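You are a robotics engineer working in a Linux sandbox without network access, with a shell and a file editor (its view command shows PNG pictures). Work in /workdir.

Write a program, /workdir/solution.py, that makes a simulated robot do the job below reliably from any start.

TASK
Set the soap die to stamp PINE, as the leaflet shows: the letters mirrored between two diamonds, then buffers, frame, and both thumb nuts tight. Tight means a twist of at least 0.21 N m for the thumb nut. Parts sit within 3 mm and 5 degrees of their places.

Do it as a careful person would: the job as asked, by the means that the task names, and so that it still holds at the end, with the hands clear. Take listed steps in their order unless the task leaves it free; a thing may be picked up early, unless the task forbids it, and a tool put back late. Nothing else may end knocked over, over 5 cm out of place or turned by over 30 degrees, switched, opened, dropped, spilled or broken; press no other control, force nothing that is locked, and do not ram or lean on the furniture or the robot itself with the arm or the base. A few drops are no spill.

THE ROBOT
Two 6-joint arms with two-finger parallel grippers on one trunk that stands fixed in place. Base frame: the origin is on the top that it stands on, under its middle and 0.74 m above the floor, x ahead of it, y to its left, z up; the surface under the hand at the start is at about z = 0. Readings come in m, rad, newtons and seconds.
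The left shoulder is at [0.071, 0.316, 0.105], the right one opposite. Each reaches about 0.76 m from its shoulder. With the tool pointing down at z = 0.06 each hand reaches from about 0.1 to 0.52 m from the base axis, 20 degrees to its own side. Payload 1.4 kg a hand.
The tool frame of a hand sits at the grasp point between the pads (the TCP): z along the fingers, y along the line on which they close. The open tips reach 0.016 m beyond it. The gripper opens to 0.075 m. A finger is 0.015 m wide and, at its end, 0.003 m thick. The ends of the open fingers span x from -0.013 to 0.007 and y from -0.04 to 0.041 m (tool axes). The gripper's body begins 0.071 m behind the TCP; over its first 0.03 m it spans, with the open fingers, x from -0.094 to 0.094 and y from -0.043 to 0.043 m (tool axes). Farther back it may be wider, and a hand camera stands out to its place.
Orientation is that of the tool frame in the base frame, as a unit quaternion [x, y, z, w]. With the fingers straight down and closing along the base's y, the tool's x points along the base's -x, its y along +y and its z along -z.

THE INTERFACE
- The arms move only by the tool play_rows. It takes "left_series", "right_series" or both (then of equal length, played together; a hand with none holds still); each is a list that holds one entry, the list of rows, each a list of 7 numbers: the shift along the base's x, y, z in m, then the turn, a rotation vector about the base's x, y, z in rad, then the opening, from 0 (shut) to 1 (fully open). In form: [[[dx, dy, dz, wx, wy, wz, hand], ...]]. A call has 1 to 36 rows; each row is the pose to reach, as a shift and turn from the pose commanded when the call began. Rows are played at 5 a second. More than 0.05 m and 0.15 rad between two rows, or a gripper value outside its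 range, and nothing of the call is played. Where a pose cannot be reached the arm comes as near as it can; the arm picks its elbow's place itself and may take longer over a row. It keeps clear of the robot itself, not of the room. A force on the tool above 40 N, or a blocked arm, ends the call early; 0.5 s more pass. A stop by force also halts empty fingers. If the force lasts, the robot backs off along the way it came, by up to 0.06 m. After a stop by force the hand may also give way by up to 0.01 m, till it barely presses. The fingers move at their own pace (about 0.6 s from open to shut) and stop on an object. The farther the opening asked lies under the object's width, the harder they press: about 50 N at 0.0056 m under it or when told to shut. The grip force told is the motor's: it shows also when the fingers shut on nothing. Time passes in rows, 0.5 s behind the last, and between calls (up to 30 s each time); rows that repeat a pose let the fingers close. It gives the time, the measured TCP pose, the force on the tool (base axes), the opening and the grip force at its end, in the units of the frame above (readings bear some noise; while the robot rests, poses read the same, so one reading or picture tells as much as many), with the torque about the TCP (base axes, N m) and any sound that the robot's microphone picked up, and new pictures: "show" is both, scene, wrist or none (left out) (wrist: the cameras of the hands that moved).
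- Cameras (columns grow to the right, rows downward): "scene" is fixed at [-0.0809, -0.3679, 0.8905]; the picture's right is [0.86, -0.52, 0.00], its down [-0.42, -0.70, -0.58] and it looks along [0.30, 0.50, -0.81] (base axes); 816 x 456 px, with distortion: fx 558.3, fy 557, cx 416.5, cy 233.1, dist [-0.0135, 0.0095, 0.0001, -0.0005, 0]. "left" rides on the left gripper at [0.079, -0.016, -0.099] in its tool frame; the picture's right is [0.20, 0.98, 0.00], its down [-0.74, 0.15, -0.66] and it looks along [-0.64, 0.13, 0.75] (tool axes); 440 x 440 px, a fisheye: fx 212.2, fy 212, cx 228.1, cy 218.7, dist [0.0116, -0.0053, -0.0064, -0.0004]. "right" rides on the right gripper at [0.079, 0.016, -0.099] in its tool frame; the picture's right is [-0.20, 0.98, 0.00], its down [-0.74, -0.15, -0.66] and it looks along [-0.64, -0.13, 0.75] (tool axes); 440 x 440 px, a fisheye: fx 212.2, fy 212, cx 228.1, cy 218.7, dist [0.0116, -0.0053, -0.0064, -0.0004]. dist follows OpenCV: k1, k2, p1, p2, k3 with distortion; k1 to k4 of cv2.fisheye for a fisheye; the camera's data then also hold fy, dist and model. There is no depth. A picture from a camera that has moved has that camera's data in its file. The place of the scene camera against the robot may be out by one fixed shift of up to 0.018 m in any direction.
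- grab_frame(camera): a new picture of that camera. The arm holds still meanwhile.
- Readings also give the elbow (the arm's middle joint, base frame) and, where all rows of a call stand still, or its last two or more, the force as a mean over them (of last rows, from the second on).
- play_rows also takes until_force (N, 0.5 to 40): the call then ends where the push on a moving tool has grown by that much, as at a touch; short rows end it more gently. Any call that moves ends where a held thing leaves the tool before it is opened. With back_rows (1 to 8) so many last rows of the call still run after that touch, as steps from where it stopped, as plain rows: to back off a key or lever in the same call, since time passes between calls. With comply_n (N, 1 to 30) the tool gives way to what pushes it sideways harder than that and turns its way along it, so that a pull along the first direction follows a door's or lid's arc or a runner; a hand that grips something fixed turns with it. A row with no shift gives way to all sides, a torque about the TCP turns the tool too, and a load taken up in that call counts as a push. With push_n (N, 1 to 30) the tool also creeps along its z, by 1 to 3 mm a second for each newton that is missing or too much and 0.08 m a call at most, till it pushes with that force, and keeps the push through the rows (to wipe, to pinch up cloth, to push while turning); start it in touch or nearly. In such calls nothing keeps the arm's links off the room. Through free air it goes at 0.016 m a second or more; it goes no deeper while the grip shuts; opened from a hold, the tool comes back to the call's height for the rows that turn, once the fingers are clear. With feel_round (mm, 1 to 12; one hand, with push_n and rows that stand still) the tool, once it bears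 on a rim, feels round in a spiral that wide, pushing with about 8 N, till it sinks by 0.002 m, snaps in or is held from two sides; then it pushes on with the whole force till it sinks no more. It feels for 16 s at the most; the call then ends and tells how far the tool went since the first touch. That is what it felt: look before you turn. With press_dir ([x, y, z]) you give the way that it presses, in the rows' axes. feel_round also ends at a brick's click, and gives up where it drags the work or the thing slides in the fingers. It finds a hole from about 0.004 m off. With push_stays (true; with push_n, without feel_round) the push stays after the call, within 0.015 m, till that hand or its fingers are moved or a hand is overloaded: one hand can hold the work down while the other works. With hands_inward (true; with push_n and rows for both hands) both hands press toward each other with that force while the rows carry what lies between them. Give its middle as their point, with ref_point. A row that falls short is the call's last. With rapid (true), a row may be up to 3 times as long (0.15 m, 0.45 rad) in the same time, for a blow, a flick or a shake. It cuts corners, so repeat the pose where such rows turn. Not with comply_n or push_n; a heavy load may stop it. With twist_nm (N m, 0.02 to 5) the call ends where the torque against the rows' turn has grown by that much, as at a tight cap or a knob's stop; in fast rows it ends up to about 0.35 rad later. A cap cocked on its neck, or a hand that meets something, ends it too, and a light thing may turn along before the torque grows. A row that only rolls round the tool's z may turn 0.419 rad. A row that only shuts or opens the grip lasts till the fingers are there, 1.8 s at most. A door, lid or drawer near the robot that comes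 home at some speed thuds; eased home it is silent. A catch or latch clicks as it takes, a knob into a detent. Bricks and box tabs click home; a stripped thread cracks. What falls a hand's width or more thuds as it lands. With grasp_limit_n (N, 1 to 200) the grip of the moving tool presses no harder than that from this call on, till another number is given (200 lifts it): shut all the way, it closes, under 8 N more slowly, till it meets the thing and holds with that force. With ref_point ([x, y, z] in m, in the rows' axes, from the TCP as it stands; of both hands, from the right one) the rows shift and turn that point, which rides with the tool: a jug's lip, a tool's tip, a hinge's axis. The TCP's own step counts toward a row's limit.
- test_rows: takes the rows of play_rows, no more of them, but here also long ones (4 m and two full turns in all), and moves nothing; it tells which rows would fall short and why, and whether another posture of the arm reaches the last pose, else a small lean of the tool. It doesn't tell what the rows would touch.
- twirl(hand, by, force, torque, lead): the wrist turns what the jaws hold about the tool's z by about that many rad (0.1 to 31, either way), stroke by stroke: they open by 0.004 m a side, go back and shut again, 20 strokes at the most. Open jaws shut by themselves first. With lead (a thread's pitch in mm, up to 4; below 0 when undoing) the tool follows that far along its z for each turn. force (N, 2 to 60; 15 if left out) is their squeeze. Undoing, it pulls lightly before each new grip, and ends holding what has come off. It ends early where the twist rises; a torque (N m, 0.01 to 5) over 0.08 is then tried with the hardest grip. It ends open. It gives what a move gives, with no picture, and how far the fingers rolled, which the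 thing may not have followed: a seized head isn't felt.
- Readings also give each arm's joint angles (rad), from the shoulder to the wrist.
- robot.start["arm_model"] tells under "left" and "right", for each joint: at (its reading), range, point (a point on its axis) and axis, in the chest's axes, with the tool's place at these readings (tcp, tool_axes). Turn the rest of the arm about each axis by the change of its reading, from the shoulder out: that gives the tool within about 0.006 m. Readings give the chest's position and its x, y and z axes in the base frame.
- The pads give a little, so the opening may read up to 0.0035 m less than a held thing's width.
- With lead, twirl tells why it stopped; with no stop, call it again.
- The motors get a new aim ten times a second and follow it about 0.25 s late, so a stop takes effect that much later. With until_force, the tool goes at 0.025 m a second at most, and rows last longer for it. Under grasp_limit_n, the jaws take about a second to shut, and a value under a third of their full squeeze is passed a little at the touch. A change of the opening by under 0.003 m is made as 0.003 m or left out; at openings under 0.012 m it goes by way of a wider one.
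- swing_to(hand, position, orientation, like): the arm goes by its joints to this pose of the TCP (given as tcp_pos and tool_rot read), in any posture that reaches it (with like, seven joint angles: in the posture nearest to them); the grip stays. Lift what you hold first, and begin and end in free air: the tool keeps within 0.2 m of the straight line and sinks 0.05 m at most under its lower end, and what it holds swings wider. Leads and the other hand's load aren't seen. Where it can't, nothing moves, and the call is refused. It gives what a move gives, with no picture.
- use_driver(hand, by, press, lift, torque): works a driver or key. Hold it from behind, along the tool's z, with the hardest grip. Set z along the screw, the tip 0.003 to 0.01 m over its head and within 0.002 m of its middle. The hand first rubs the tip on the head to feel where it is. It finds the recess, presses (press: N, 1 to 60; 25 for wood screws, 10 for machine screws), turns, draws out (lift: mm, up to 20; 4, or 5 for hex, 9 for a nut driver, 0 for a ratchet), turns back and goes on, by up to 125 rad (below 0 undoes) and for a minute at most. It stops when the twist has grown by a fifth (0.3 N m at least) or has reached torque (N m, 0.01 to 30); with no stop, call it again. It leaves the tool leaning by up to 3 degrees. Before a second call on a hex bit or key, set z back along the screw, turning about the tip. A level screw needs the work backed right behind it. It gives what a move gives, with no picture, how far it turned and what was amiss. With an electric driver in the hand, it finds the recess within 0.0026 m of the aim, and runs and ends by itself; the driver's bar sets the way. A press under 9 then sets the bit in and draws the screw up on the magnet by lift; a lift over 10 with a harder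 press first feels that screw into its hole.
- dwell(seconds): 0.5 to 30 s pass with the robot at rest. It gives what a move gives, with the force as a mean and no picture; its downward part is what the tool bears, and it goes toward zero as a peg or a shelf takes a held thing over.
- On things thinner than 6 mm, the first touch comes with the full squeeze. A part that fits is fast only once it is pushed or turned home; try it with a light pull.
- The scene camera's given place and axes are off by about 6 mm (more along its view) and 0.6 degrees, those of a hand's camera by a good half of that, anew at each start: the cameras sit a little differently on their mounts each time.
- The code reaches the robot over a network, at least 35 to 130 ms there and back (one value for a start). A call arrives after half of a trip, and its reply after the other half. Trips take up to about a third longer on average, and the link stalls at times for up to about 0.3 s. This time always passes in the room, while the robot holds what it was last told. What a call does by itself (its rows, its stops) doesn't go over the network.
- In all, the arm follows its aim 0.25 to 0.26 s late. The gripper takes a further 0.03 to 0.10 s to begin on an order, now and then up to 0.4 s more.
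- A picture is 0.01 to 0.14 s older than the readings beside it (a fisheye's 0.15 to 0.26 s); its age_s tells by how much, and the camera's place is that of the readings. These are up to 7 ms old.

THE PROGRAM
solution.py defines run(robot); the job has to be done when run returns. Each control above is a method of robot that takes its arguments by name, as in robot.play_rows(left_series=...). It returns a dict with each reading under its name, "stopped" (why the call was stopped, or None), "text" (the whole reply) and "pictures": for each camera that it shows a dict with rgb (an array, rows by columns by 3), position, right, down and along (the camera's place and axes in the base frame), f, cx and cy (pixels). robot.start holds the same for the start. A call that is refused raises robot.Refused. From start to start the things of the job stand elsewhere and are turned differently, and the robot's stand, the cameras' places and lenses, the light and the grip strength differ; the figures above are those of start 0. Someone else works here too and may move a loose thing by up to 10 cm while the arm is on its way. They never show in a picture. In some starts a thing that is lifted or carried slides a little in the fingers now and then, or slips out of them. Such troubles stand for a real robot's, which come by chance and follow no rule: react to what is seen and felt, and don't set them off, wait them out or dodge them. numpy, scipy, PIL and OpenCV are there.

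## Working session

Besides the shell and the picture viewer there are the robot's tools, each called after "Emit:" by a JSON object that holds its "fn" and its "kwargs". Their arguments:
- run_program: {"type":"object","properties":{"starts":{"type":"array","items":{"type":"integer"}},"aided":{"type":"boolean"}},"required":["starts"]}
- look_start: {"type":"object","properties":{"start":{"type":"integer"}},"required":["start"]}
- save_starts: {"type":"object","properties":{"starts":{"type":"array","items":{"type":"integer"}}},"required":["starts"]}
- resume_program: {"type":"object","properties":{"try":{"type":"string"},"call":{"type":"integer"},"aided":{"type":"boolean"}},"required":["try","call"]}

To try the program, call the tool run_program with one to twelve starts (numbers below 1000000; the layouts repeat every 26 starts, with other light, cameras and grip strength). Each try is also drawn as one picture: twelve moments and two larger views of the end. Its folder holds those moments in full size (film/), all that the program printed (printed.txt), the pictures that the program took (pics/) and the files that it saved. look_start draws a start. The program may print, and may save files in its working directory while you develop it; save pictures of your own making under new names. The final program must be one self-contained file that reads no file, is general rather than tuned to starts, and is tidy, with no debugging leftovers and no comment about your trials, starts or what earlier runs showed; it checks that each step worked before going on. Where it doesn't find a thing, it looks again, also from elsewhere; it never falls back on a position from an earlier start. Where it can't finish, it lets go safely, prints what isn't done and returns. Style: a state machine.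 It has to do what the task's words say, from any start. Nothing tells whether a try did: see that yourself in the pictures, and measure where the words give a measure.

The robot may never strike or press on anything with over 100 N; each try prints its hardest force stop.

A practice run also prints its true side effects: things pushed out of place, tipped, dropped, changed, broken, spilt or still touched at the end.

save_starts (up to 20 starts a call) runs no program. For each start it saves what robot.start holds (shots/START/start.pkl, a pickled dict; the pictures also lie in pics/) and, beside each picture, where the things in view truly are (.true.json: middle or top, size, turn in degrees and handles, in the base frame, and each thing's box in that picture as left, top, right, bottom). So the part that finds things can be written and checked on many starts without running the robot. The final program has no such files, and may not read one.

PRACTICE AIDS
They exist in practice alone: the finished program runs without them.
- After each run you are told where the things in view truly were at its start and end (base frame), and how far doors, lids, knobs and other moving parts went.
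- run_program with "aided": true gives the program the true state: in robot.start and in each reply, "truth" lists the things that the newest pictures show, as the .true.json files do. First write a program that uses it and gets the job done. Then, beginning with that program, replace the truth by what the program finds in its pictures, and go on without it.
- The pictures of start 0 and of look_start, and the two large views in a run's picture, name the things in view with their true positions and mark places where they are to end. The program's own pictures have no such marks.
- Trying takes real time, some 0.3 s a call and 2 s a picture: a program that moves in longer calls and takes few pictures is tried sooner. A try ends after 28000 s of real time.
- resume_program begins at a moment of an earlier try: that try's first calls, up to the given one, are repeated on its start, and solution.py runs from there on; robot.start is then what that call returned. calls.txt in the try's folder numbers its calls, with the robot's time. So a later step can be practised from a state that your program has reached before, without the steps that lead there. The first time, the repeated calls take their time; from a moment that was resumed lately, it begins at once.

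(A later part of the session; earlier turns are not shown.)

```bash
cd /workdir && cat src/70_motion.py src/75_grasps.py
```

```text
# ---------------------------------------------------------------- moving

MOST_ROWS = 36
ROW_SHIFT, ROW_TURN = 0.035, 0.115
TRAVEL_HEIGHT = 0.068
HAND_HULL = np.array([(0, 0.04, 0.016), (0, -0.04, 0.016), (0.11, 0, -0.1)]
                     + [(x, y, -0.071) for x in (-0.094, 0.094) for y in (-0.043, 0.043)])


class Setback(Exception):
    """A step did not work out, and has to be taken up again."""


class Stopped(Setback):
    """A move was ended by the robot before its last row."""


def short_rows(arm, rows):
    """The rows, with more put in between where a step is longer than the robot takes."""
    rows = np.vstack([arm.command, rows])
    tools = arm.chain(rows)[0]
    steps = step_to(tools[:-1], tools[1:])
    parts = np.maximum(np.linalg.norm(steps[:, :3], axis=1) / 0.047, np.linalg.norm(steps[:, 3:], axis=1) / 0.144)
    return np.vstack([np.linspace(a, b, int(n) + 2)[1:] for a, b, n in zip(rows, rows[1:], parts)])


def as_series(arm, rows):
    """Rows of joint commands as the robot takes them: shifts, turns that run on past half a turn, and the grip."""
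    steps = step_to(arm.chain(arm.command)[0], arm.chain(rows)[0])
    for before, turn in zip(steps[:, 3:], steps[1:, 3:]):
        if np.linalg.norm(turn - before) > np.pi:
            turn -= 2 * np.pi * unit(turn)
    return [np.c_[steps, np.full(len(rows), arm.grip / FULL_OPENING)].tolist()]


class Rig:
    """Moves the arms along paths of joint angles, making up for their friction, and takes pictures."""

    def __init__(self, robot):
        self.robot, self.reply = robot, robot.start
        self.arms = [Arm(robot.start, side) for side in SIDES]
        self.take(robot.start)

    def take(self, reply):
        self.reply = reply
        for arm in self.arms:
            arm.read(reply)
        return reply

    def play(self, tracks, **options):
        """Plays rows of joint commands, {arm: rows}."""
        tracks = {arm: short_rows(arm, rows) for arm, rows in tracks.items()}
        length = max(len(rows) for rows in tracks.values())
        for first in range(0, length, MOST_ROWS):
            numbers = np.arange(first, min(first + MOST_ROWS, length))
            batch = {arm: rows[np.minimum(numbers, len(rows) - 1)] for arm, rows in tracks.items()}
            series = {f'{arm.side}_series': as_series(arm, rows) for arm, rows in batch.items()}
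            self.take(self.robot.play_rows(show='none', **series, **options))
            for arm, rows in batch.items():
                arm.command = rows[-1]
            trouble = self.reply['stopped'] or next((key for key in self.reply if 'out of reach' in key), None)
            if trouble:
                for arm in tracks:
                    self.anchor(arm)
                raise Stopped(trouble)

    def anchor(self, arm):
        """Commands the pose at which the arm stands, so that the command is known again."""
        arm.command = np.clip(arm.q, arm.limits[0] + 0.3 * DEG, arm.limits[1] - 0.3 * DEG)
        T = arm.chain(arm.command)[0]
        self.take(self.robot.swing_to(hand=arm.side, position=T[:3, 3].tolist(), like=np.insert(arm.q, 2, 0).tolist(),
                                      orientation=Rotation.from_matrix(T[:3, :3]).as_quat().tolist()))

    def allows(self, arm, path):
        """Whether the robot finds that a path keeps clear of itself."""
        rows = path[np.unique(np.linspace(0, len(path) - 1, MOST_ROWS).round().astype(int))]
        reply = self.robot.test_rows(**{f'{arm.side}_series': as_series(arm, rows)})
        return not any('fall short' in key for key in reply)

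    def rows(self, arm, path, row_shift):
        """Commands that draw the arm along the path: each joint is led by its friction's lag."""
        path = np.vstack([arm.q, path])
        fine = np.vstack([np.linspace(a, b, 9)[:-1] for a, b in zip(path, path[1:])] + [path[-1]])
        tools = arm.chain(fine)[0]
        steps = step_to(tools[:-1], tools[1:])
        effort = np.r_[0, np.cumsum(np.maximum(np.linalg.norm(steps[:, :3], axis=1) / row_shift,
                                               np.linalg.norm(steps[:, 3:], axis=1) / ROW_TURN) + 1e-9)]
        marks = np.linspace(0, effort[-1], int(effort[-1]) + 2)[1:]
        anchor, way, rows = arm.q, np.zeros(6), []
        for q in np.stack([np.interp(marks, effort, joint) for joint in fine.T], 1):
            moving = np.abs(q - anchor) > 0.12 * DEG
            way, anchor = np.where(moving, np.sign(q - anchor), way), np.where(moving, q, anchor)
            rows.append(q + way * FRICTION_LAG - arm.droop)
        return [(arm.command + arm.q - arm.droop) / 2] + rows + 2 * rows[-1:] + [path[-1] - arm.droop]

    def follow(self, paths, row_shift=ROW_SHIFT, **options):
        """Moves each arm in {arm: path} along its path of joint angles."""
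        self.play({arm: self.rows(arm, path, row_shift) for arm, path in paths.items()}, **options)

    def straight(self, arm, goal, speed=0.008, **options):
        """Moves the tool in a straight line to a nearby pose, by speed metres a row."""
        start = arm.tool
        step = step_to(start, goal)
        count = int(max(np.linalg.norm(step[:3]) / 0.01, np.linalg.norm(step[3:]) / 0.1)) + 1
        path, _ = arm.solve(moved(start, np.linspace(0, 1, count + 1)[1:, None] * step))
        self.follow({arm: path}, speed, **options)
        return path[-1]

    def settle(self, arm, goal, tolerance=0.7 * MM, tries=3, speed=0.008):
        """Nudges the tool till it stands at the goal."""
        for _ in range(tries):
            miss = step_to(arm.tool, goal)
            if np.linalg.norm(miss * [1, 1, 0.5, 0.02, 0.02, 0.03]) < tolerance:
                break
            arm.learn_droop(self.straight(arm, goal, speed))

    def set_grip(self, arm, width, **options):
        arm.grip = float(np.clip(width, 0, FULL_OPENING))
        self.play({arm: [arm.command] * 4}, **options)

    def lift(self, arm, hull=HAND_HULL):
        self.follow({arm: climb(arm, arm.q, hull)}, 0.012)

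    def park(self, arms):
        paths = {arm: route(arm, park_posture(arm)) for arm in arms if np.abs(arm.q - park_posture(arm)).max() > 8 * DEG}
        if paths:
            self.follow(paths)

    def make_room(self, arm):
        self.park([other for other in self.arms if other is not arm])

    def go(self, arm, q, hull=HAND_HULL):
        """Takes an arm to a posture, once the other one is out of the way."""
        self.make_room(arm)
        self.follow({arm: route(arm, q, hull)})
        arm.learn_droop(q)

    def look(self, arm):
        return View(arm, self.robot.grab_frame(camera=arm.side)['pictures'][arm.side])


def lowest(arm, q, hull):
    return apply(arm.tool_at(q), hull)[:, 2].min()


def raised(arm, q, hull, height):
    """The posture q with the shoulder tipped back till the hull's lowest point is at the height."""
    q = q.copy()
    for _ in range(60):
        if lowest(arm, q, hull) >= height:
            break
        q[1] -= 0.6 * DEG
    return q


def climb(arm, q, hull, height=TRAVEL_HEIGHT):
    """A path from q up to the travel height: straight up as far as the arm can go, then tipping back."""
    rise = height - lowest(arm, q, hull)
    if rise <= 0:
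        return [q]
    lifts = np.linspace(0, rise, int(rise / 0.008) + 2)[1:]
    path, reached = arm.solve(np.array([shifted(arm.tool_at(q), lift * Z) for lift in lifts]))
    path = [q] + list(path[:np.argmin(np.r_[reached, False])])
    return path + [raised(arm, path[-1], hull, height - 0.5 * MM)]


def route(arm, q, hull=HAND_HULL, start=None, swing_radius=0.22):
    """A path of joint angles that goes up, across and down to the posture q. For a wide swing the hand is
    first drawn in to the swing radius, which keeps it clear of tall things farther out."""
    up, down = climb(arm, arm.q if start is None else start, hull), climb(arm, q, hull)
    corners = [up[-1], down[-1]]
    ends = arm.tool_at(np.array(corners))[:, :3, 3]
    radii = arm.radius(ends)
    if np.ptp(arm.azimuth(ends)) > 12 * DEG and max(radii) > swing_radius + 0.03:
        inner = arm.solve(polar_pose(arm, 0, swing_radius, 0.1))[0]
        corners[1:1] = [np.r_[corner[0], inner[1:5], corner[5]] for corner, radius in zip(corners, radii)
                        if radius > swing_radius + 0.03]
    across = [raised(arm, between, hull, TRAVEL_HEIGHT - 2 * MM) for a, b in zip(corners, corners[1:])
              for between in np.linspace(a, b, int(np.abs(b - a).max() / 0.15) + 2)]
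    return np.array(up + across + down[::-1])


def polar_pose(arm, azimuth, radius, height, tilt=0.0, roll=0.0):
    """The tool at a bearing and distance from the arm's foot, leaning outward by tilt."""
    turn = flat(*arm.foot[:2], 0, azimuth)
    return turn @ moved(hand_down((radius, 0, height), roll), (0, 0, 0, 0, -tilt, 0))


def park_posture(arm):
    return arm.solve(polar_pose(arm, np.sign(arm.foot[1]) * 30 * DEG, 0.21, 0.12))[0]


def posture(arm, tool):
    q, reached = arm.solve(tool)
    if not reached:
        raise Setback('the pose is out of reach')
    return q


def viewpoint(arm, place, height, roll=0.0):
    """The posture, with the tool as upright as it can be, from which the hand's camera looks at a place."""
    for radius in np.r_[np.arange(max(arm.radius(place), 0.17), 0.169, -0.04), 0.21, 0.25]:
        postures, reached = arm.solve(np.array([
            polar_pose(arm, arm.azimuth(place), radius - (height - 0.02) * np.tan(tilt), height, tilt, roll)
            for tilt in np.arange(0, 44, 4) * DEG]))
        if reached.any():
            return postures[np.argmax(reached)]
    return park_posture(arm)


# ---------------------------------------------------------------- planning grasps

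TIP = 0.016
TURNS = np.arange(24) * 15 * DEG
PICK_SPARE, RELEASE_SPARE = 0.02, 0.008
SEAT_WEIGHT, RELAY_COST, COST_MARGIN = 2, 3, 6
# Points of the hand, and how far each has to stay from the axis of the arm's foot.
FOOT_GUARDS = (((0.087, 0.019, -0.109), 0.077), ((-0.034, 0, -0.055), 0.135))


@dataclass(eq=False)
class Holds:
    """Ways to hold a shape: the tool's pose in the shape's axes, the width between the pads, and a cost."""
    T: np.ndarray
    width: np.ndarray
    cost: np.ndarray


def turned(*vectors):
    """Poses that are turned by these rotation vectors, given in degrees."""
    return pose(rot(np.array(vectors) * DEG))


def make_holds(half, anchors, ways, leans, depths):
    """The tips reach beyond an anchor by a depth; the tool leans about the line on which the fingers close."""
    holds = list(itertools.product(anchors, turned(*ways), leans, depths))
    T = np.array([shifted(way, anchor * X) @ pose(rot(Y * lean * DEG)) @ hand_down((TIP - depth) * Z, 0)
                  for anchor, way, lean, depth in holds])
    cost = np.array([(anchor / 0.03) ** 2 + (depths[0] - depth) / 0.006 for anchor, _, _, depth in holds])
    return Holds(T, np.round(2 * np.abs(T[:, :3, 1]) @ half, 4), cost + 1 - np.abs(T[:, 1, 1]))


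ALL_LEANS = np.arange(-180, 180, 7.5)
HOLDS = {BUFFER: make_holds(BUFFER.half, [0], [0 * Z, 90 * X], ALL_LEANS, (0.004, 0.001)),
         NUT: make_holds(NUT.half, [0], [0 * Z], ALL_LEANS, (0.0025, -0.0005)),
         FRAME: make_holds(FRAME.half, (0, 0.02, -0.02, 0.04, -0.04, 0.055, -0.055), [0 * Z, 180 * Z],
                           np.arange(-37.5, 38, 7.5), (0.007, 0.002, -0.001)),
         **dict.fromkeys(BLOCKS.values(), make_holds(BLOCK_HALF, [0], np.outer((0, 90, 180, 270), Z), ALL_LEANS, [0.002]))}
UPRIGHT = turned(0 * Z)
ON_ITS_SIDE = {BUFFER: turned(90 * Y), **dict.fromkeys(BLOCKS.values(), turned(90 * X, -90 * X, 90 * Y, -90 * Y))}
TIPS = turned(0 * Z, 25 * X, -25 * X, 25 * Y, -25 * Y)


def symmetries(shape):
    """The turns that make no difference to a part."""
    turns = pose(rot(TURNS[:None if shape.round else 1, None] * Z))
    return np.vstack([turns, turns @ turned(180 * X)]) if shape is BUFFER else turns


def resting(shape, T):
    """The poses, moved up or down till the part touches the table."""
    up = np.abs(T[..., 2, :3])
    reach = shape.half[0] * np.hypot(up[..., 0], up[..., 1]) if shape.round else up[..., :2] @ shape.half[:2]
    return shifted(T, (reach + shape.half[2] * up[..., 2] - T[..., 2, 3])[..., None] * Z)


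def hand_points(opening):
    """Points on the fingers and on the gripper's body."""
    sections = np.array(FINGER_SECTIONS[::-1]).T
    fingers = []
    for z in (TIP, 0.008, 0, -0.012, -0.03, -0.056):
        x0, x1, thick = (np.interp(z, sections[0], values) for values in sections[1:])
        fingers += [(x, side * (opening / 2 + y), z) for x in (x0 - 2 * MM, (x0 + x1) / 2, x1)
                    for side in (-1, 1) for y in (0, thick)]
    return np.array(fingers + [(x, y, -0.071) for x in (-0.094, -0.045, 0, 0.045, 0.094) for y in (-0.043, 0, 0.043)])


def clearance(tools, opening, obstacles):
    """The least distances from the hand, at each tool pose, to the obstacles' sides and to the table."""
    points = hand_points(opening) @ np.swapaxes(tools[:, :3, :3], 1, 2) + tools[:, None, :3, 3]
    room = np.full(len(tools), 0.02)
    for body in obstacles:
        near = body.distance(tools[:, :3, 3]) < 0.15
        if near.any():
            room[near] = np.minimum(room[near], body.distance(points[near]).min(1))
    return room, points[..., 2].min(1)


def foot_room(arm, tools):
    """How much nearer to the arm's own foot the hand could come, from each tool pose."""
    mirror = np.array([1, np.sign(arm.given_mount[1, 3]), 1])
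    return np.min([arm.radius(tools[:, :3, :3] @ (mirror * point) + tools[:, :3, 3]) - least
                   for point, least in FOOT_GUARDS], 0)


def tool_costs(arm, tools, opening, obstacles):
    """How awkward each tool pose is for the arm: infinite where it is out of reach or in the way of things."""
    cost = np.full(len(tools), np.inf)
    tilt, inward = np.arccos(np.clip(-tools[:, 2, 2], -1, 1)), foot_room(arm, tools)
    wrist = arm.radius(tools[:, :3, 3] - 0.2 * tools[:, :3, 2])
    live = np.nonzero((tilt < 46 * DEG) & (inward > -0.015) & (wrist < 0.56))[0]
    if len(live):
        room, height = clearance(tools[live], opening, obstacles)
        keep = (room > 0.7 * MM) & (height > 0.7 * MM)
        live, room = live[keep], room[keep]
    if len(live):
        q, reached = arm.solve(tools[live])
        live, room, q = live[reached], room[reached], q[reached]
    if len(live):
        awkward = ((tilt[live] / (20 * DEG)) ** 2 + (q[:, 5] / (95 * DEG)) ** 4 + np.maximum(0, 1 - room / 0.005)
                   + np.maximum(0, 1.5 - inward[live] / 0.008) ** 2)
        cost[live] = np.where(arm.solve(shifted(tools[live], 0.02 * Z))[1], awkward, np.inf)
    return cost


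def hold_costs(arm, places, holds, obstacles, spare, wanted=True):
    """The cost of each wanted hold (rows) at each pose of the part (columns), with the fingers open by spare."""
    cost = np.full((len(holds.T), len(places)), np.inf)
    for width in np.unique(holds.width):
        rows = (holds.width == width) & wanted
        tools = (places[None] @ holds.T[rows, None]).reshape(-1, 4, 4)
        costs = tool_costs(arm, tools, min(width + spare, FULL_OPENING), obstacles)
        for barred in arm.barred:
            costs[np.linalg.norm((tools - barred)[:, :3] * [0.05, 0.05, 0.05, 1], axis=(1, 2)) < 0.02] = np.inf
        cost[rows] = costs.reshape(-1, len(places))
    return cost + holds.cost[:, None] / 2


@dataclass(eq=False)
class Move:
    """One arm takes a part from a pose to a goal: to its seat, or to a place from which it is better taken.
    There it is let go, and comes to lie at the pose rest."""
    cost: float
    arm: Arm
    start: np.ndarray
    hold: np.ndarray
    width: float
    goal: np.ndarray
    rest: np.ndarray = None

    @property
    def final(self):
        return self.rest is None


@dataclass(eq=False)
class Stage:
    """Goals for a part, how it rests at each, and the cost from there to the end for each arm and hold."""
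    goals: np.ndarray
    rests: np.ndarray
    costs: dict


def promising(costs, margin):
    """For each arm in {arm: costs}, which holds come within a margin of the best of all."""
    least = min(cost.min() for cost in costs.values())
    return {arm: cost.min(1) < min(least + margin, np.inf) for arm, cost in costs.items()}


def lays(shape, places, attitudes, tips):
    """Poses in which to let a part go on the table, level or tipped a little, and how it then rests."""
    rests = resting(shape, (places[:, None] @ attitudes).reshape(-1, 4, 4))
    goals = resting(shape, (places[:, None, None] @ tips @ attitudes[:, None]).reshape(-1, 4, 4))
    return goals, rests


class Planner:
    """Finds the next move that brings a part to its seat most easily, by way of the table where need be."""

    def __init__(self, scene, body, seat, relays):
        self.scene, self.body, self.shape, self.arms = scene, body, body.shape, scene.rig.arms
        self.relay_cost = RELAY_COST * 2 ** relays
        self.holds, self.obstacles = HOLDS[self.shape], scene.obstacles(without=body)
        self.starts, self.seats = (T @ symmetries(self.shape) for T in (body.T, seat))
        self.tips = TIPS if lean(body.T) > 20 * DEG else UPRIGHT
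        self.picks = {arm: self.costs(arm, self.starts, PICK_SPARE) for arm in self.arms}

    def costs(self, arm, places, spare, wanted=True):
        return hold_costs(arm, places, self.holds, self.obstacles, spare, wanted)

    def cheapest(self, stage):
        moves = []
        for arm, costs in stage.costs.items():
            total = self.picks[arm].min(1)[:, None] + costs
            hold, goal = np.unravel_index(np.argmin(total), total.shape)
            moves.append(Move(total.min(), arm, self.starts[np.argmin(self.picks[arm][hold])], self.holds.T[hold],
                              self.holds.width[hold], stage.goals[goal], None if stage.rests is None else stage.rests[goal]))
        return min(moves, key=lambda move: move.cost)

    def relay(self, after, places, attitudes, wanted):
        """The stage before another one, at which the part is set on the table with one of the wanted holds."""
        goals, rests = lays(self.shape, places, attitudes, self.tips)
        onward = promising(after.costs, COST_MARGIN)
        later = np.min([self.costs(arm, rests, PICK_SPARE, onward[arm]) + after.costs[arm].min(1)[:, None]
                        for arm in self.arms], (0, 1))
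        if self.shape.round and attitudes is UPRIGHT:
            later = np.repeat(later.reshape(-1, len(TURNS)).min(1), len(TURNS))
        later = (later[:, None] + self.relay_cost + 2 * (lean(self.tips) > 0)).ravel()
        keep = later < later.min() + COST_MARGIN
        keep[np.argmin(later)] = True
        return Stage(goals[keep], np.repeat(rests, len(self.tips), 0)[keep],
                     {arm: self.costs(arm, goals[keep], RELEASE_SPARE, wanted[arm]) + later[keep] for arm in self.arms})

    def move(self):
        straight = self.holds.T[:, 2, 2] < -0.999 if self.shape is NUT else True
        seat = Stage(self.seats, None, {arm: SEAT_WEIGHT * self.costs(arm, self.seats, RELEASE_SPARE, straight)
                                        for arm in self.arms})
        best = self.cheapest(seat)
        if best.cost < self.relay_cost + min(cost.min() for cost in seat.costs.values()):
            return best
        places = handy_places(self.scene, self.scene.free_places(self.shape, self.body))
        takes = promising(self.picks, 3 * COST_MARGIN)
        if len(places):
            best = min(best, self.cheapest(self.relay(seat, places, UPRIGHT, takes)), key=lambda move: move.cost)
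        if len(places) and np.isinf(best.cost) and self.shape in ON_ITS_SIDE:
            self.tips = TIPS
            upright_stage = self.relay(seat, places, UPRIGHT, dict.fromkeys(self.arms, True))
            best = self.cheapest(self.relay(upright_stage, places, ON_ITS_SIDE[self.shape], takes))
        return best if np.isfinite(best.cost) else None


def plan_put_down(scene, carried):
    """The easiest move that puts a held part on the table, or None."""
    arm, shape = carried.arm, carried.shape
    places = handy_places(scene, scene.free_places(shape))
    hold = Holds(inv(carried.T)[None], np.array([carried.width]), np.zeros(1))
    for attitudes, tips in ((UPRIGHT, UPRIGHT), (UPRIGHT, TIPS), (ON_ITS_SIDE.get(shape, UPRIGHT), TIPS)) * bool(len(places)):
        goals, rests = lays(shape, places, attitudes, tips)
        costs = hold_costs(arm, goals, hold, scene.obstacles(), RELEASE_SPARE)[0]
        best = np.argmin(costs)
        if np.isfinite(costs[best]):
            return Move(costs[best], arm, carried.body.T, hold.T[0], carried.width, goals[best], rests[best // len(tips)])


def handy_places(scene, places):
    """Of the free places, those at the few spots that are handiest for one arm or for both."""
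    spots, chosen = np.unique(places[:, :3, 3], axis=0), []
    left, right = (np.maximum(np.abs(arm.radius(spots) - 0.28) - 0.05, 0) for arm in scene.rig.arms)
    for trouble, count in ((left + right, 4), (left, 7), (right, 10)):
        for spot in spots[np.argsort(trouble + 0.1 * np.linalg.norm(spots - scene.die.place, axis=1))]:
            if len(chosen) < count and all(np.linalg.norm(spot - other) > 0.03 for other in chosen):
                chosen.append(spot)
    return places[(places[:, None, :3, 3] == np.reshape(chosen, (-1, 3))).all(-1).any(-1)]


class Search:
    """Guesses at how far a seat lies from where it was seen; each miss rules out those that would have fitted."""

    def __init__(self, shape, axes):
        reach = 0 if shape.round else STUD_X if shape is FRAME else shape.half[0]
        self.ends = np.outer((-1, 1), reach * axes[:, 0])
        scatter = np.random.default_rng(0).standard_t(4, (1500, 6))
        self.guesses = scatter * [0.8 * MM, 0.8 * MM, 0, 0, 0, 0.25 * DEG if shape is FRAME else 0]
        self.guesses[0] = 0
        self.weights = np.ones(len(self.guesses))

    def fits(self, tried):
        """For each guess (columns), how likely a part at each tried offset (rows) is to go in."""
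        off = tried[:, None] - self.guesses
        worst = np.max([np.linalg.norm((off[..., :3] + np.cross(off[..., 3:] * Z, end))[..., :2], axis=-1)
                        for end in self.ends], 0)
        return 1 / (1 + (worst / (1.1 * MM)) ** 4)

    def best(self):
        return self.guesses[np.argmax(self.fits(self.guesses[:300]) @ self.weights)]

    def missed(self, tried):
        self.weights *= 1 - 0.85 * self.fits(tried[None])[0]
```

```bash
cd /workdir && cat src/80_scene.py src/85_hands.py exp/common.py exp/dev.py rp.py mk.sh build.py
```

```text
# ---------------------------------------------------------------- knowing the scene

LANDMARKS = ((DIE, find_die, DIE_TOP), (FRAME, find_frame, 0.017), (TRAY, find_tray, 0.006))
PEG_PLACES = (-0.084, -0.028, 0.028, 0.084)
LEAFLET_GAP = 0.065


class Scene:
    """What is known of the things on the table, and the overviews it is known from."""

    def __init__(self, rig):
        self.rig = rig
        self.calibration = Calibration(rig.arms)
        self.views = [View(arm, rig.reply['pictures'][arm.side]) for arm in rig.arms]
        self.marks = {}
        self.board = self.leaflet = None
        self.loose, self.seated, self.phantoms, self.clutter = [], [], [], []

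    @property
    def die(self):
        return self.marks[DIE]

    @property
    def studs(self):
        return [Body(STUD, self.die.T @ flat(x, 0, DIE_TOP + STUD.half[2])) for x in (-STUD_X, STUD_X)]

    def nearest_arm(self, place):
        return min(self.rig.arms, key=lambda arm: arm.radius(place))

    def obstacles(self, without=None):
        bodies = [self.die, self.leaflet] + self.studs + self.loose + self.seated
        if TRAY in self.marks:
            bodies.append(self.marks[TRAY])
        if self.board:
            bodies += [self.board] + [Body(PEG, self.board.T @ flat(x, 0, 0.004)) for x in PEG_PLACES]
        return [body for body in bodies if body is not without]

    def home(self, shape):
        """Where parts of a shape are kept, if that is known."""
        stand = self.board if shape.round else self.marks.get(FRAME if shape is FRAME else TRAY)
        return stand.place if stand else None

    def before_leaflet(self, place):
        """The place, drawn forward if the hand could not be over it for the leaflet."""
        foot = upright(self.leaflet.T @ flat(0, *-LEAFLET.half[1:]), 0)
        x, y, z = apply(inv(foot), place)
        return apply(foot, (x, min(y, max(0, 2 * (abs(x) - LEAFLET.half[0] - LEAFLET_GAP)) - LEAFLET_GAP), z))

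    def overview(self, arm):
        self.views.append(self.rig.look(arm))
        return self.views[-1]

    def learn_cameras(self):
        for arm in self.rig.arms:
            views = [view for view in self.views if view.arm is arm]
            arm.white = table_white(views)
            self.calibration.tips[arm] = views[0], find_finger_tips(views)
        self.calibrate()
        for view in self.views:
            view.forget_pixels()

    def calibrate(self, rounds=3):
        self.calibration.solve(rounds)
        for view in self.views:
            view.update()

    def find_landmarks(self, views):
        """Looks for the die, the frame and the tray, and learns the arms' errors from them."""
        for shape, find, height in LANDMARKS:
            sightings = [(view, found) for view in views for found in [find(view)] if found and found.good(0.6, 100)]
            sightings.sort(key=lambda sighting: -sighting[1].support ** 3 * sighting[1].count)
            seen = [inv(view.camera) @ found.T for view, found in sightings]
            for (view, _), in_camera in zip(sightings, seen):
                T = view.camera @ in_camera
                mark = self.marks.setdefault(shape, Body(shape, upright(T, height)))
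                quarters = np.round(wrap(heading(mark.T) - heading(T)) / (np.pi / 2))
                found = fit(shape, T @ flat(yaw=quarters * np.pi / 2), [view], LOOSE, reaches=(5, 3, 2))
                if found.good(0.6, 90) and np.linalg.norm(found.T[:3, 3] - mark.place) < 0.05:
                    self.calibration.add(view, mark, found)
                    self.calibrate(2)

    def sight_landmarks(self, view):
        """Learns the arm's errors from the landmarks in a view, and tells which those are."""
        seen = []
        for shape, mark in self.marks.items():
            if np.linalg.norm(view.eye - mark.place) < 0.45:
                found = fit(shape, mark.T, [view], LOOSE, (), (10, 6, 3, 2, 2))
                if found.good(0.62, 90):
                    self.calibration.add(view, mark, found)
                    seen.append(mark)
        self.calibrate(1)
        return seen

    def die_in(self, view, blockers=()):
        """The die's pose as this view has it, which is the one to aim at from here."""
        found = fit(DIE, self.die.T, [view], spread((4, 4, 0.15), (0.08, 0.08, 1.5)),
                    self.studs + self.seated + list(blockers), (5, 3, 2, 2))
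        return found.T if found.good(0.5, 40) else self.die.T

    def note(self, body):
        """Keeps a sighting of a loose part, in place of what was thought to lie there."""
        known = self.seated + ([] if body.sure else self.phantoms)
        if any(other.shape is body.shape and np.linalg.norm(body.place - other.place) < 0.012 for other in known):
            return
        if self.leaflet.hides(self.die.place + 0.1 * Z, body.place):
            return
        same = [other for other in self.loose if np.linalg.norm((body.place - other.place)[:2]) < 0.018
                or (other.shape is body.shape is FRAME)]
        if body.sure or not same:
            self.loose = [other for other in self.loose if other not in same] + [body]

    def forget(self, body):
        self.loose = [other for other in self.loose if other is not body]

    def weed(self, view):
        """Forgets the loose parts that a view should show and does not."""
        for body in self.loose:
            if body.sure and np.linalg.norm(body.place - view.eye) < 0.3:
                found = fit(body.shape, body.T, [view], spread((3, 3, 1), 2), self.obstacles(without=body), (5, 3, 2))
                if found.count > 50 and found.support < 0.33:
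                    self.forget(body)

    def scan(self, view, shapes):
        """Notes the loose parts of these shapes that a view shows."""
        if any(shape in BLOCKS.values() for shape in shapes):
            for body in find_blocks(view, view.ground(view.centre + (0, -25), 0.03), 0.16):
                if np.linalg.norm(body.place - view.eye) < 0.33:
                    self.note(self.stood_in_tray(body, view))
        if FRAME in shapes:
            found = find_frame(view)
            if found and found.good(0.6, 100):
                self.note(Body(FRAME, set_down(FRAME, found, [view], ()).T))
        for shape in {BUFFER, NUT} & set(shapes):
            others = [self.leaflet] + [body for body in self.obstacles() if body.shape in BLOCKS.values()]
            for place in round_places(view, shape):
                if np.linalg.norm(place - view.eye) < 0.5 and not any(body.hides(view.eye, place, 4 * MM) for body in others):
                    found = fit_round(shape, place, [view])
                    if found.good(0.55, 40) and -0.002 < found.T[2, 3] < 0.07 and has_colour(view, shape, found.T):
                        self.note(Body(shape, found.T, sure=False))

    def stood_in_tray(self, block, view):
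        """A block that is seen standing within the tray is on the tray's floor, which settles its pose."""
        tray = self.marks.get(TRAY)
        if tray and tray.distance(block.place * [1, 1, 0] + tray.place * Z) < 0:
            found = fit_level(block.shape, block.T, TRAY_FLOOR + BLOCK_HALF[2], [view])
            if found.good(0.55, 60):
                return Body(block.shape, found.T)
        return block

    def find_stands(self, views):
        """Looks for the tray and the peg board, which may have been moved."""
        tray = best_fit(found for found in map(find_tray, views) if found and found.good(0.6, 100))
        if tray:
            self.marks[TRAY] = Body(TRAY, upright(tray.T, TRAY.half[2]))
        board = best_fit(found for found in map(find_board, views) if found and found.good(0.6, 100)
                         and all(body.distance(found.T[:3, 3]) > 0.02 for body in self.marks.values()))
        if board:
            self.board = Body(BOARD, upright(board.T, BOARD.half[2]))

    def free_places(self, shape, without=None):
        """Upright poses on the table at which a part and the fingers round it are clear of everything."""
        corner, cell = np.array([0.0, -0.6]), 0.01
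        cells = np.dstack([corner + cell * np.moveaxis(np.indices((56, 121)), 0, -1), np.zeros((56, 121))])
        free = np.any([shows_table(view, cells) & view.sees(cells) for view in self.views], 0)
        free &= (self.leaflet.distance(cells) > 0.04) & ~self.leaflet.hides(self.die.place, cells)
        free &= np.min([np.linalg.norm(cells, axis=-1)] + [arm.radius(cells) for arm in self.rig.arms], 0) > 0.12
        for body in self.obstacles(without) + self.clutter:
            free &= body.distance(cells + min(body.place[2], 0.03) * Z) > 0.004
        room = cell * cv2.distanceTransform(np.pad(free, 1).astype(np.uint8), cv2.DIST_L2, 5)[1:-1, 1:-1]
        spots = cells[::2, ::2][room[::2, ::2] > 0.046] + shape.half * Z
        places = pose(np.tile(rot(TURNS[:, None] * Z), (len(spots), 1, 1)), np.repeat(spots, len(TURNS), 0))
        along = np.linspace(-1, 1, 7)[:, None] * (shape.half[0] - shape.half[1]).clip(0)
        index = np.round((places[:, None, :2, 3] + along * places[:, None, :2, 0] - corner) / cell).astype(int)
        index = index.clip(0, np.array(room.shape) - 1)
        return places[room[index[..., 0], index[..., 1]].min(1) > 0.042]


# ---------------------------------------------------------------- a part in the hand, and a hand on a nut

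GRIP_FORCE = {BUFFER: 15}
HARDEST_GRIP = 200
SLIDES = ((0, 0, 0), (0, 4, 0), (4, 0, 0), (-4, 0, 0), (0, 2, 10), (0, 2, -10))
ROLLS = np.arange(-105, 106, 15) * DEG
TURNING_HEIGHT, TURNING_OPENING = 0.0615, 0.046


class Carried:
    """A part between the fingers of an arm; T is its pose in the tool's axes."""

    def __init__(self, arm, shape, width, T):
        self.arm, self.shape, self.width = arm, shape, width
        self.gripped = self.T = T

    @property
    def present(self):
        return abs(self.arm.opening - self.width) < 0.005

    @property
    def body(self):
        return Body(self.shape, self.arm.tool @ self.T)

    @property
    def hull(self):
        corners = np.array(list(itertools.product((-1, 1), repeat=3))) * self.shape.half
        return np.vstack([HAND_HULL, apply(self.T, corners)])

    def sight(self, view, blockers):
        """Finds in a view how the part sits in the hand, also where it has slid between the fingers."""
        if not self.present:
            raise Setback('the part has slipped out')
        axes, guess = view.tool[:3, :3], view.tool @ self.gripped
        found = fit(self.shape, guess, [view], spread((0.8, 0.4, 0.5), (0.6, 1.2, 0.6), axes), blockers, (4, 2, 2))
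        slid = max((fit(self.shape, guess, [view], spread((5, 0.4, 5), (0.6, 10, 0.6), axes), blockers, (7, 4, 2, 2),
                        moved(guess, np.r_[axes @ (x * MM, 0, z * MM), axes[:, 1] * turn * DEG]))
                    for x, z, turn in SLIDES), key=lambda other: other.support)
        self.fits = found, slid
        best = slid if slid.support > found.support + 0.08 and slid.count > 0.6 * found.count else found
        before, after = (view.project(apply(T, self.shape.edges[:, :3])) for T in (guess, best.T))
        self.shift = np.linalg.norm(after - before, axis=1).mean()
        if self.shift > 2:
            found, self.gripped = best, inv(view.tool) @ best.T
        self.T = inv(view.tool) @ found.T

    def hangs_lower(self, depth):
        """Takes in a felt height: the part lies that much lower, on the line along which the camera sees it."""
        ray = self.T[:3, 3] - self.arm.mount()[:3, 3]
        self.gripped = self.T = shifted(self.T, ray * depth / -(self.arm.tool[2, :3] @ ray))


class Turner:
    """A hand over a stud that rolls about it, as far as the arm lets it; a greater roll tightens the nut."""

    def __init__(self, rig, arm, stud, tool):
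        self.rig, self.arm = rig, arm
        self.stud = flat(*stud[:2])
        self.roll = wrap(arm.azimuth(stud) - heading(tool) - np.pi)
        self.base = flat(yaw=self.roll) @ inv(self.stud) @ tool
        path, reached = arm.solve(self.tools(ROLLS))
        free = [ok and rig.allows(arm, route(arm, q)) for q, ok in zip(path, reached)]
        runs = [list(run) for ok, run in itertools.groupby(range(len(ROLLS)), free.__getitem__) if ok]
        self.first, self.last = ROLLS[max(runs, key=len, default=[0])][[0, -1]]

    def tools(self, rolls, press=0.0):
        return shifted(self.stud @ pose(rot(-np.multiply.outer(rolls, Z))) @ self.base, -press * Z)

    def roll_to(self, roll, press=0.0, **options):
        path, _ = self.arm.solve(self.tools(np.linspace(self.roll, roll, 21)[1:], press))
        try:
            self.rig.follow({self.arm: path}, **options)
        finally:
            self.roll = wrap(self.arm.azimuth(self.stud[:3, 3]) - heading(self.arm.tool) - np.pi)

    def nudge(self, angle):
        """Rolls on a little, and tells the twist that the wrist then reads."""
        self.roll += angle
        self.rig.play({self.arm: [self.arm.solve(self.tools(self.roll))[0] - self.arm.droop] * 2})
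        return self.rig.reply[f'{self.arm.side}_wrist_torque'][2]

    def open(self):
        self.rig.set_grip(self.arm, TURNING_OPENING)

    def shut(self):
        self.rig.set_grip(self.arm, 0, grasp_limit_n=HARDEST_GRIP)
        if abs(self.arm.opening - 2 * NUT.half[0]) > 0.004:
            raise Setback('the nut is not between the fingers')
import pickle, traceback, builtins, time
np.set_printoptions(linewidth=220, suppress=True, precision=1)
_LOG=[]
def log(*a): _LOG.append(' '.join(str(x) for x in a))
def S(step): return (np.asarray(step)*[1e3,1e3,1e3,1/DEG,1/DEG,1/DEG]).round(1)
class Rec:
    """wraps the robot, logs every call"""
    def __init__(s, robot):
        s.robot=robot; s.Refused=robot.Refused; s.start=robot.start; s.log=[('start',{},s.pack(robot.start),None)]; s.rig=None; s.tag=None; s.truth=None; s.pics=0
    def pack(s,r):
        r={k:v for k,v in r.items() if k!='text'}; r['pictures']={k:{**p,'rgb':cv2.imencode('.png',p['rgb'])[1]} for k,p in (r.get('pictures') or {}).items() if k!='scene'}; return r
    def __getattr__(s,name):
        def f(**k):
            r=getattr(s.robot,name)(**k); s.truth=r.get('truth') or s.truth; s.pics+=name=='grab_frame'
            s.log.append((name,{a:b for a,b in k.items() if 'series' not in a},s.pack(r),{'tag':s.tag,**({a.side:a.command.copy() for a in s.rig.arms} if s.rig else {})})); return r
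        return f
    def save(s): pickle.dump(s.log,open('log.pkl','wb')); open('log.txt','w').write('\n'.join(_LOG)+'\n')
def truth_of(rec,key,near=None):
    T=[t for t in rec.truth or [] if key in t['name']]
    if near is not None and T: T=[min(T,key=lambda t:np.linalg.norm(np.array(t['centre'])-near))]
    return [((np.array(t['centre'])*1e3).astype(int).tolist(),t['yaw'],t['tilt']) for t in T]
def key_of(shape): return {'frame':'die frame','buffer':'buffer','thumb nut':'nut','diamond':'diamond'}.get(shape.name,'letter '+shape.name.lower())
RESUME=None; SNAP=('choose',)
SHAPES={s.name:s for s in [DIE,TRAY,BOARD,PEG,STUD,FRAME,BUFFER,NUT,*BLOCKS.values()]}
class Pk(pickle.Pickler):
    def persistent_id(s,o):
        if isinstance(o,Shape): return ('shape',o.name)
        if isinstance(o,Rec): return ('rec',0)
        if isinstance(o,type) and globals().get(o.__name__) is o and o.__module__==Rec.__module__: return ('class',o.__name__)
def thaw(path,rec,scope):
    class U(pickle.Unpickler):
        def persistent_load(s,k): return SHAPES[k[1]] if k[0]=='shape' else rec if k[0]=='rec' else scope[k[1]]
    return U(open(path,'rb')).load()
def freeze(job,name,n):
    for v in job.scene.views: v.forget_pixels()
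    Pk(open(f'state_{n}.pkl','wb')).dump((job,name,n))
def drive(cls,robot):
    rec=Rec(robot); t0=time.time(); rec.base=0
    if RESUME: job,name,rec.base=thaw(RESUME,rec,globals()); state=getattr(job,name)
    else: job=cls(rec); state=job.survey
    rec.rig=job.rig; job.rec=rec; rec.log[0][1]['base']=rec.base
    try:
        while state:
            rec.tag=state.__name__; nxt=job.advance(state) if hasattr(job,'advance') else state(); job.after(state.__name__,nxt and nxt.__name__); state=nxt
            if state and state.__name__ in SNAP: freeze(job,state.__name__,rec.n)
    except Exception:
        log(traceback.format_exc()[-900:]); builtins.print('CRASH')
    finally:
        log('real %.0f s, cpu %.0f s'%(time.time()-t0,time.process_time()),'pics',rec.pics); rec.save()
Rec.n=property(lambda s:len(s.log)-1+s.base)
def F(f): return f"{f.support:.2f}/{f.count}"
def V(v): return str((np.asarray(v)*1e3).round().astype(int).tolist()).replace(' ','')
def S(step): return ' '.join('%.1f'%x for x in np.asarray(step)*[1e3,1e3,1e3,1/DEG,1/DEG,1/DEG])
def print(*a): log('  !!',*a); builtins.print(*a)
def rel_truth(s,c):
    t=truth_of(s.rec,key_of(c.shape),c.body.place)
    return 'tz %.0f tilt %s'%(t[0][0][2]-c.body.place[2]*1e3,t[0][2]) if t else ''
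class Dev(Job):
    def after(s,name,nxt=None):
        m=s.move; x=''
        if nxt in('recover','report') and name not in('finish',): name+=' FAILED'; x=(F(s.last)+' off '+S(s.off)) if hasattr(s,'off') else ''
        if name in('choose','locate','carry','run_down','insert','press_home','accept','survey','learn_arms'): return
        if name=='feel_height': x='%.1f'%(s.felt*1e3)+' drift '+S(s.drift)
        if name=='examine': x=f"{V(s.last.T[:3,3])} lean {lean(s.last.T)/DEG:.0f} {F(s.last)} {truth_of(s.rec,key_of(s.step.shape),s.last.T[:3,3])}"
        if name=='search': x=[V(b.place) for b in s.candidates()]
        if name=='plan': x=f"{m.arm.side} {'final' if m.final else 'RELAY'} cost {m.cost:.1f} lean {np.arctan2(-m.hold[0,2],-m.hold[2,2])/DEG:.0f} x {m.hold[0,3]*1e3:.0f} {V(m.start[:3,3])}->{V(m.goal[:3,3])} j6 {m.arm.solve(m.start@m.hold)[0][5]/DEG:.0f} {m.arm.solve(m.goal@m.hold)[0][5]/DEG:.0f}"
        if name=='reach': x=f"{S(step_to(s.part.T@m.hold,m.arm.tool))} {F(s.last)} moved {S(step_to(m.start,s.part.T))}"
        if name=='grasp': x=f"held {S(step_to(inv(m.hold),s.carried.T))} {F(s.last)} open {m.arm.opening} F {s.rig.reply[m.arm.side+'_grasp_force']}"
        if name=='aim': x=f"miss {S(step_to(s.target,m.arm.tool))}"
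        if name=='lay_down': x=f"taken {s.taken:.2f} {truth_of(s.rec,key_of(s.step.shape),s.clue[:3,3])}"
        if name in('check','check_nut'): x=f"{F(s.last)} off {S(s.off)} {truth_of(s.rec,key_of(s.step.shape),s.step.seat(s.scene.die.T)[:3,3])}"
        if name=='reach_nut': x=f"{s.turner.arm.side} {s.turner.first/DEG:.0f}..{s.turner.last/DEG:.0f} r {s.turner.arm.radius(s.step.body.place):.3f}"
        if name=='tighten': x=f"turns {s.turns:.1f} idle {s.idle:.2f} {np.round(s.twists,2).tolist()}"
        if name=='take_stock': x=' '.join(b.shape.name[:3]+V(b.place) for b in [s.scene.die]+s.scene.loose)
        log(s.rec.n,'%.0fs'%s.rig.reply['time_s'],s.step.name[:9],name,x)
    def note_dab(s,off): log('   dab',S(off),'rim',round(s.step.rim*1e3),'Fz',s.rig.reply[s.move.arm.side+'_ft_force'][2])
    def sight_carried(s):
        v=Job.sight_carried(s); c=s.carried; a,b=c.fits; ref=inv(s.move.hold)
        log('     held',s.rec.n,S(step_to(ref,c.T)),F(a),'| slid',S(step_to(ref,inv(v.tool)@b.T)),F(b),'px %.1f'%c.shift,'ADOPTED' if c.shift>2 else '',rel_truth(s,c))
        return v
class Exp(Dev): pass
def run(robot): drive(Exp,robot)
"""Run(name): replay of a dev run. .view(call), .truth(call,key,near), .job(call); draw(view,bodies)"""
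import pickle,glob,re,cv2,numpy as np,lib
from lib import *
np.set_printoptions(linewidth=200,suppress=True,precision=1)
SH={s.name:s for s in [DIE,TRAY,BOARD,PEG,STUD,FRAME,BUFFER,NUT,*BLOCKS.values()]}
def S(step): return ' '.join('%.1f'%x for x in np.asarray(step)*[1e3,1e3,1e3,1/DEG,1/DEG,1/DEG])
def F(f): return f"{f.support:.2f}/{f.count}"
class U(pickle.Unpickler):
    def persistent_load(s,k): return SH[k[1]] if k[0]=='shape' else None if k[0]=='rec' else getattr(lib,k[1],lib.Job)
class Run:
    def __init__(s,name):
        s.dir=glob.glob('/workdir/runs/'+name)[0]; s.L=pickle.load(open(s.dir+'/log.pkl','rb')); s.base=s.L[0][1].get('base',0)
        s.snaps=sorted(int(re.findall(r'state_(\d+)',f)[0]) for f in glob.glob(s.dir+'/state_*.pkl')); s.j=s.job(0); s.arms={a.side:a for a in s.j.rig.arms}
    def job(s,call):
        n=max([k for k in s.snaps if k<=call] or s.snaps[:1]); return U(open(f'{s.dir}/state_{n}.pkl','rb')).load()[0]
    def pics(s,tags=None): return [i+s.base for i,e in enumerate(s.L) if e[0]=='grab_frame' and (not tags or e[3]['tag'] in tags)]
    def tag(s,call): return s.L[call-s.base][3]['tag']
    def view(s,call):
        i=call-s.base
        while s.L[i][0]!='grab_frame': i-=1
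        e=s.L[i]; side=e[1]['camera']; arm=s.arms[side]; k=i
        while side+'_joint angles' not in s.L[k][2]: k-=1
        arm.read(s.L[k][2]); arm.command=e[3][side]; p=dict(e[2]['pictures'][side]); p['rgb']=cv2.imdecode(p['rgb'],1)
        v=View(arm,p); v.call=i+s.base; v.T=e[2].get('truth') or []; return v
def truth(v,key,near):
    T=[t for t in v.T if key in t['name']]
    return min(T,key=lambda t:np.linalg.norm(np.array(t['centre'])-near)) if T else None
def key_of(shape): return {'frame':'die frame','buffer':'buffer','thumb nut':'nut','diamond':'diamond'}.get(shape.name,'letter '+shape.name.lower())
def draw(v,bodies=(),at=None,half=45,k=6,text='',blockers=(),gain=1):
    c=np.round(v.project(at if at is not None else bodies[0].place)).astype(int); im=cv2.copyMakeBorder(v.raw[...,::-1],half,half,half,half,0)
    c=c.clip(0,439); im=cv2.resize(np.clip(im[c[1]:c[1]+2*half,c[0]:c[0]+2*half]*float(gain),0,255).astype(np.uint8),None,fx=k,fy=k,interpolation=cv2.INTER_CUBIC)
    for b,col in zip(bodies,[(0,255,0),(255,0,255),(255,255,0)]*9):
        m=match_edges(v,b.shape.edges,b.T,2,blockers)
        if m is not None:
            for p in (v.project(apply(b.T,m[0]))-c+half+.5)*k: cv2.circle(im,(int(p[0]),int(p[1])),1,col,-1)
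    cv2.putText(im,f'{v.call} {text}',(4,14),0,.5,(255,255,255),1); return im
def show(ims,cols):
    ims=list(ims)+[0*ims[0]]*(-len(ims)%cols); cv2.imwrite('/workdir/tmp/s.png',np.vstack([np.hstack(ims[i:i+cols]) for i in range(0,len(ims),cols)]))
def upgraded(name):
    """Run whose calibration is solved anew with the present error model"""
    r=Run(name)
    for a in r.j.rig.arms:
        if len(a.errors)!=len(ERROR_MEAN): a.home,a.home_load=a.chain(HOME)[0][:3,3],a.load(HOME); a.errors=ERROR_MEAN.copy()
    r.j.scene.calibrate(8); return r
#!/bin/bash
cd /workdir; cat exp/common.py "$@" > tmp/dev.py; python3 build.py tmp/dev.py; python3 -m py_compile solution.py
"""python3 build.py [devfile]: src/*.py -> lib.py; solution.py = lib (+ devfile)"""
import glob,sys
s=''.join(open(f).read() for f in sorted(glob.glob('/workdir/src/*.py')))
open('/workdir/lib.py','w').write(s)
if len(sys.argv)>1:
    open('/workdir/solution.py','w').write(s+('' if sys.argv[1]=='final' else '\n\n'+open(sys.argv[1]).read()))
```

```bash
cd /workdir && python3 build.py && ls runs | tr '\n' ' ' && cat tmp/f3.py | head -60 && cat tmp/c4.py | head -40
```

```text
003_start23 004_start0 005_start1 005_start14 006_start0 006_start14 006_start16 006_start24 006_start7 006_start9 007_start24 008_start0 009_start0 010_start1 010_start10 010_start14 010_start18 010_start19 010_start23 010_start4 010_start8 011_start0 012_start0 013_start3 014_start3 015_start3 016_start3 017_start3 018_start3 019_start3 020_start0 020_start3 020_start5 020_start7 021_start0 021_start1 021_start13 021_start14 021_start18 021_start19 021_start2 021_start23 021_start4 021_start5 021_start7 021_start8 022_start23 023_start0 023_start1 023_start13 023_start14 023_start18 023_start19 023_start2 023_start23 023_start4 023_start5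 023_start7 023_start8 024_start0 024_start1 024_start10 024_start11 024_start12 024_start15 024_start19 024_start23 024_start3 024_start6 024_start7 024_start9 from rp import *
import time
def find_leaflet(views,die):
    x,y=np.mgrid[-0.45:0.45:91j,0:0.4:41j]
    cells=apply(die,np.dstack([x,y,np.full_like(x,-DIE_TOP)]))
    tot,cnt=np.zeros(x.shape),np.full(x.shape,1e-3)
    for v in views:
        red,_,blue=np.moveaxis(v.sample(v.colour,v.project(cells)),-1,0)
        s=v.sees(cells)&(np.linalg.norm(cells-v.eye,axis=-1)<.6)&(red>100)&(red<250)
        tot+=s*np.clip(blue/(red+1),.65,.92); cnt+=s
    b=np.where(cnt>.5,tot/cnt,np.nan)
    u,w=np.mgrid[-.2:.2:21j,0.005:0.025:3j]; strip=np.c_[u.ravel(),w.ravel(),0*u.ravel()]
    P=np.mgrid[-.16:.161:.02,.08:.301:.005,-26:27:2].reshape(3,-1).T
    T=pose(rot(P[:,2:]*DEG*Z),P*[1,1,0])
    def at(s):
        p=s@np.swapaxes(T[:,:3,:3],1,2)+T[:,None,:3,3]; i=np.round((p[...,:2]-(-.45,0))/.01).astype(int).clip(0,(90,40)); return b[i[...,0],i[...,1]]
    score=np.nan_to_num(at(strip)-at(strip*[1,-1,1])).mean(1)
    k=np.argmax(score); return b,P[k],score[k],T[k]
seen=set(); ims=[]
for name in sorted(glob.glob('runs/02[34]_*'))[::-1]:
    k=int(name.split('start')[1])
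    if k in seen or not glob.glob(name+'/state_*'): continue
    seen.add(k); r=(upgraded if '023' in name else Run)(name[5:]); sc=r.j.scene; t0=time.time()
    b,P,s,T=find_leaflet(sc.views,sc.die.T)
    t=[t for e in r.L[:80] for t in e[2].get('truth') or [] if 'leaflet' in t['name']][0]
    L=inv(sc.die.T)@flat(*t['centre'][:2],DIE_TOP,t['yaw']*DEG)@flat(y=-.0965)
    print(k,'%.3f %.1fs'%(s,time.time()-t0),S(np.r_[(inv(L)@T)[:3,3],0,0,heading(inv(L)@T)]))
    im=cv2.resize((np.nan_to_num((b-.6)/.35)*255).astype(np.uint8).T[::-1],None,fx=4,fy=4,interpolation=cv2.INTER_NEAREST); im=cv2.cvtColor(im,cv2.COLOR_GRAY2BGR)
    for M,c in((L,(0,0,255)),(T,(0,255,0))):
        p=apply(M,[(-.21,0,0),(.21,0,0)]); cv2.polylines(im,[np.round(np.c_[(p[:,0]+.455)*400,(.405-p[:,1])*400]).astype(np.int32)],False,c,1)
    cv2.putText(im,str(k),(4,14),0,.5,(0,255,255),1); ims.append(im)
show(ims,5)
import time,sys
from rp import *
def desc(m): return None if m is None else f"{m.arm.side} {'final' if m.final else 'RELAY'} cost {m.cost:.1f} w {m.width} tilt {np.degrees(np.arccos(-(m.start@m.hold)[2,2])):.0f}/{np.degrees(np.arccos(-(m.goal@m.hold)[2,2])):.0f} {(m.start[:3,3]*1e3).round()}->{(m.goal[:3,3]*1e3).round()} lean {lean(m.goal)/DEG:.0f} rest {'' if m.final else round(lean(m.rest)/DEG)}"
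def chain(j,body,seat,label):
    for k in range(4):
        t=time.time(); m=Planner(j.scene,body,seat,0).move(); print(label,k,'%.1fs'%(time.time()-t),desc(m))
        if m is None or m.final: break
        body=Body(body.shape,m.rest)
if __name__=='__main__':
    r=Run('021_start23'); j=r.job(340); sc=j.scene
    for a in j.rig.arms: a.barred=[]
    sc.loose=[b for b in sc.loose if np.linalg.norm(b.place-(.165,-.329,.012))>.02]
    v=[r.view(c) for c in r.pics(['examine'])[:2]]; f=fit_round(BUFFER,np.array([.165,-.329,.012]),v); print(f.T.round(2)[:3].tolist())
    chain(j,Body(BUFFER,f.T),j.steps[6].seat(sc.die.T),'buf')
    for b in sc.loose:
        if b.shape in (FRAME,NUT): chain(j,b,j.steps[8 if b.shape is FRAME else 9].seat(sc.die.T),b.shape.name)
    for att in (90*X,90*Y,180*X):
      for yaw in (0,90):
        chain(j,Body(BLOCKS['P'],resting(BLOCKS['P'],flat(.3,-.43,0,yaw*DEG)@turned(att)[0])),j.steps[0].seat(sc.die.T),f'P{att}{yaw}') if not sc.seated.clear() else 0
```

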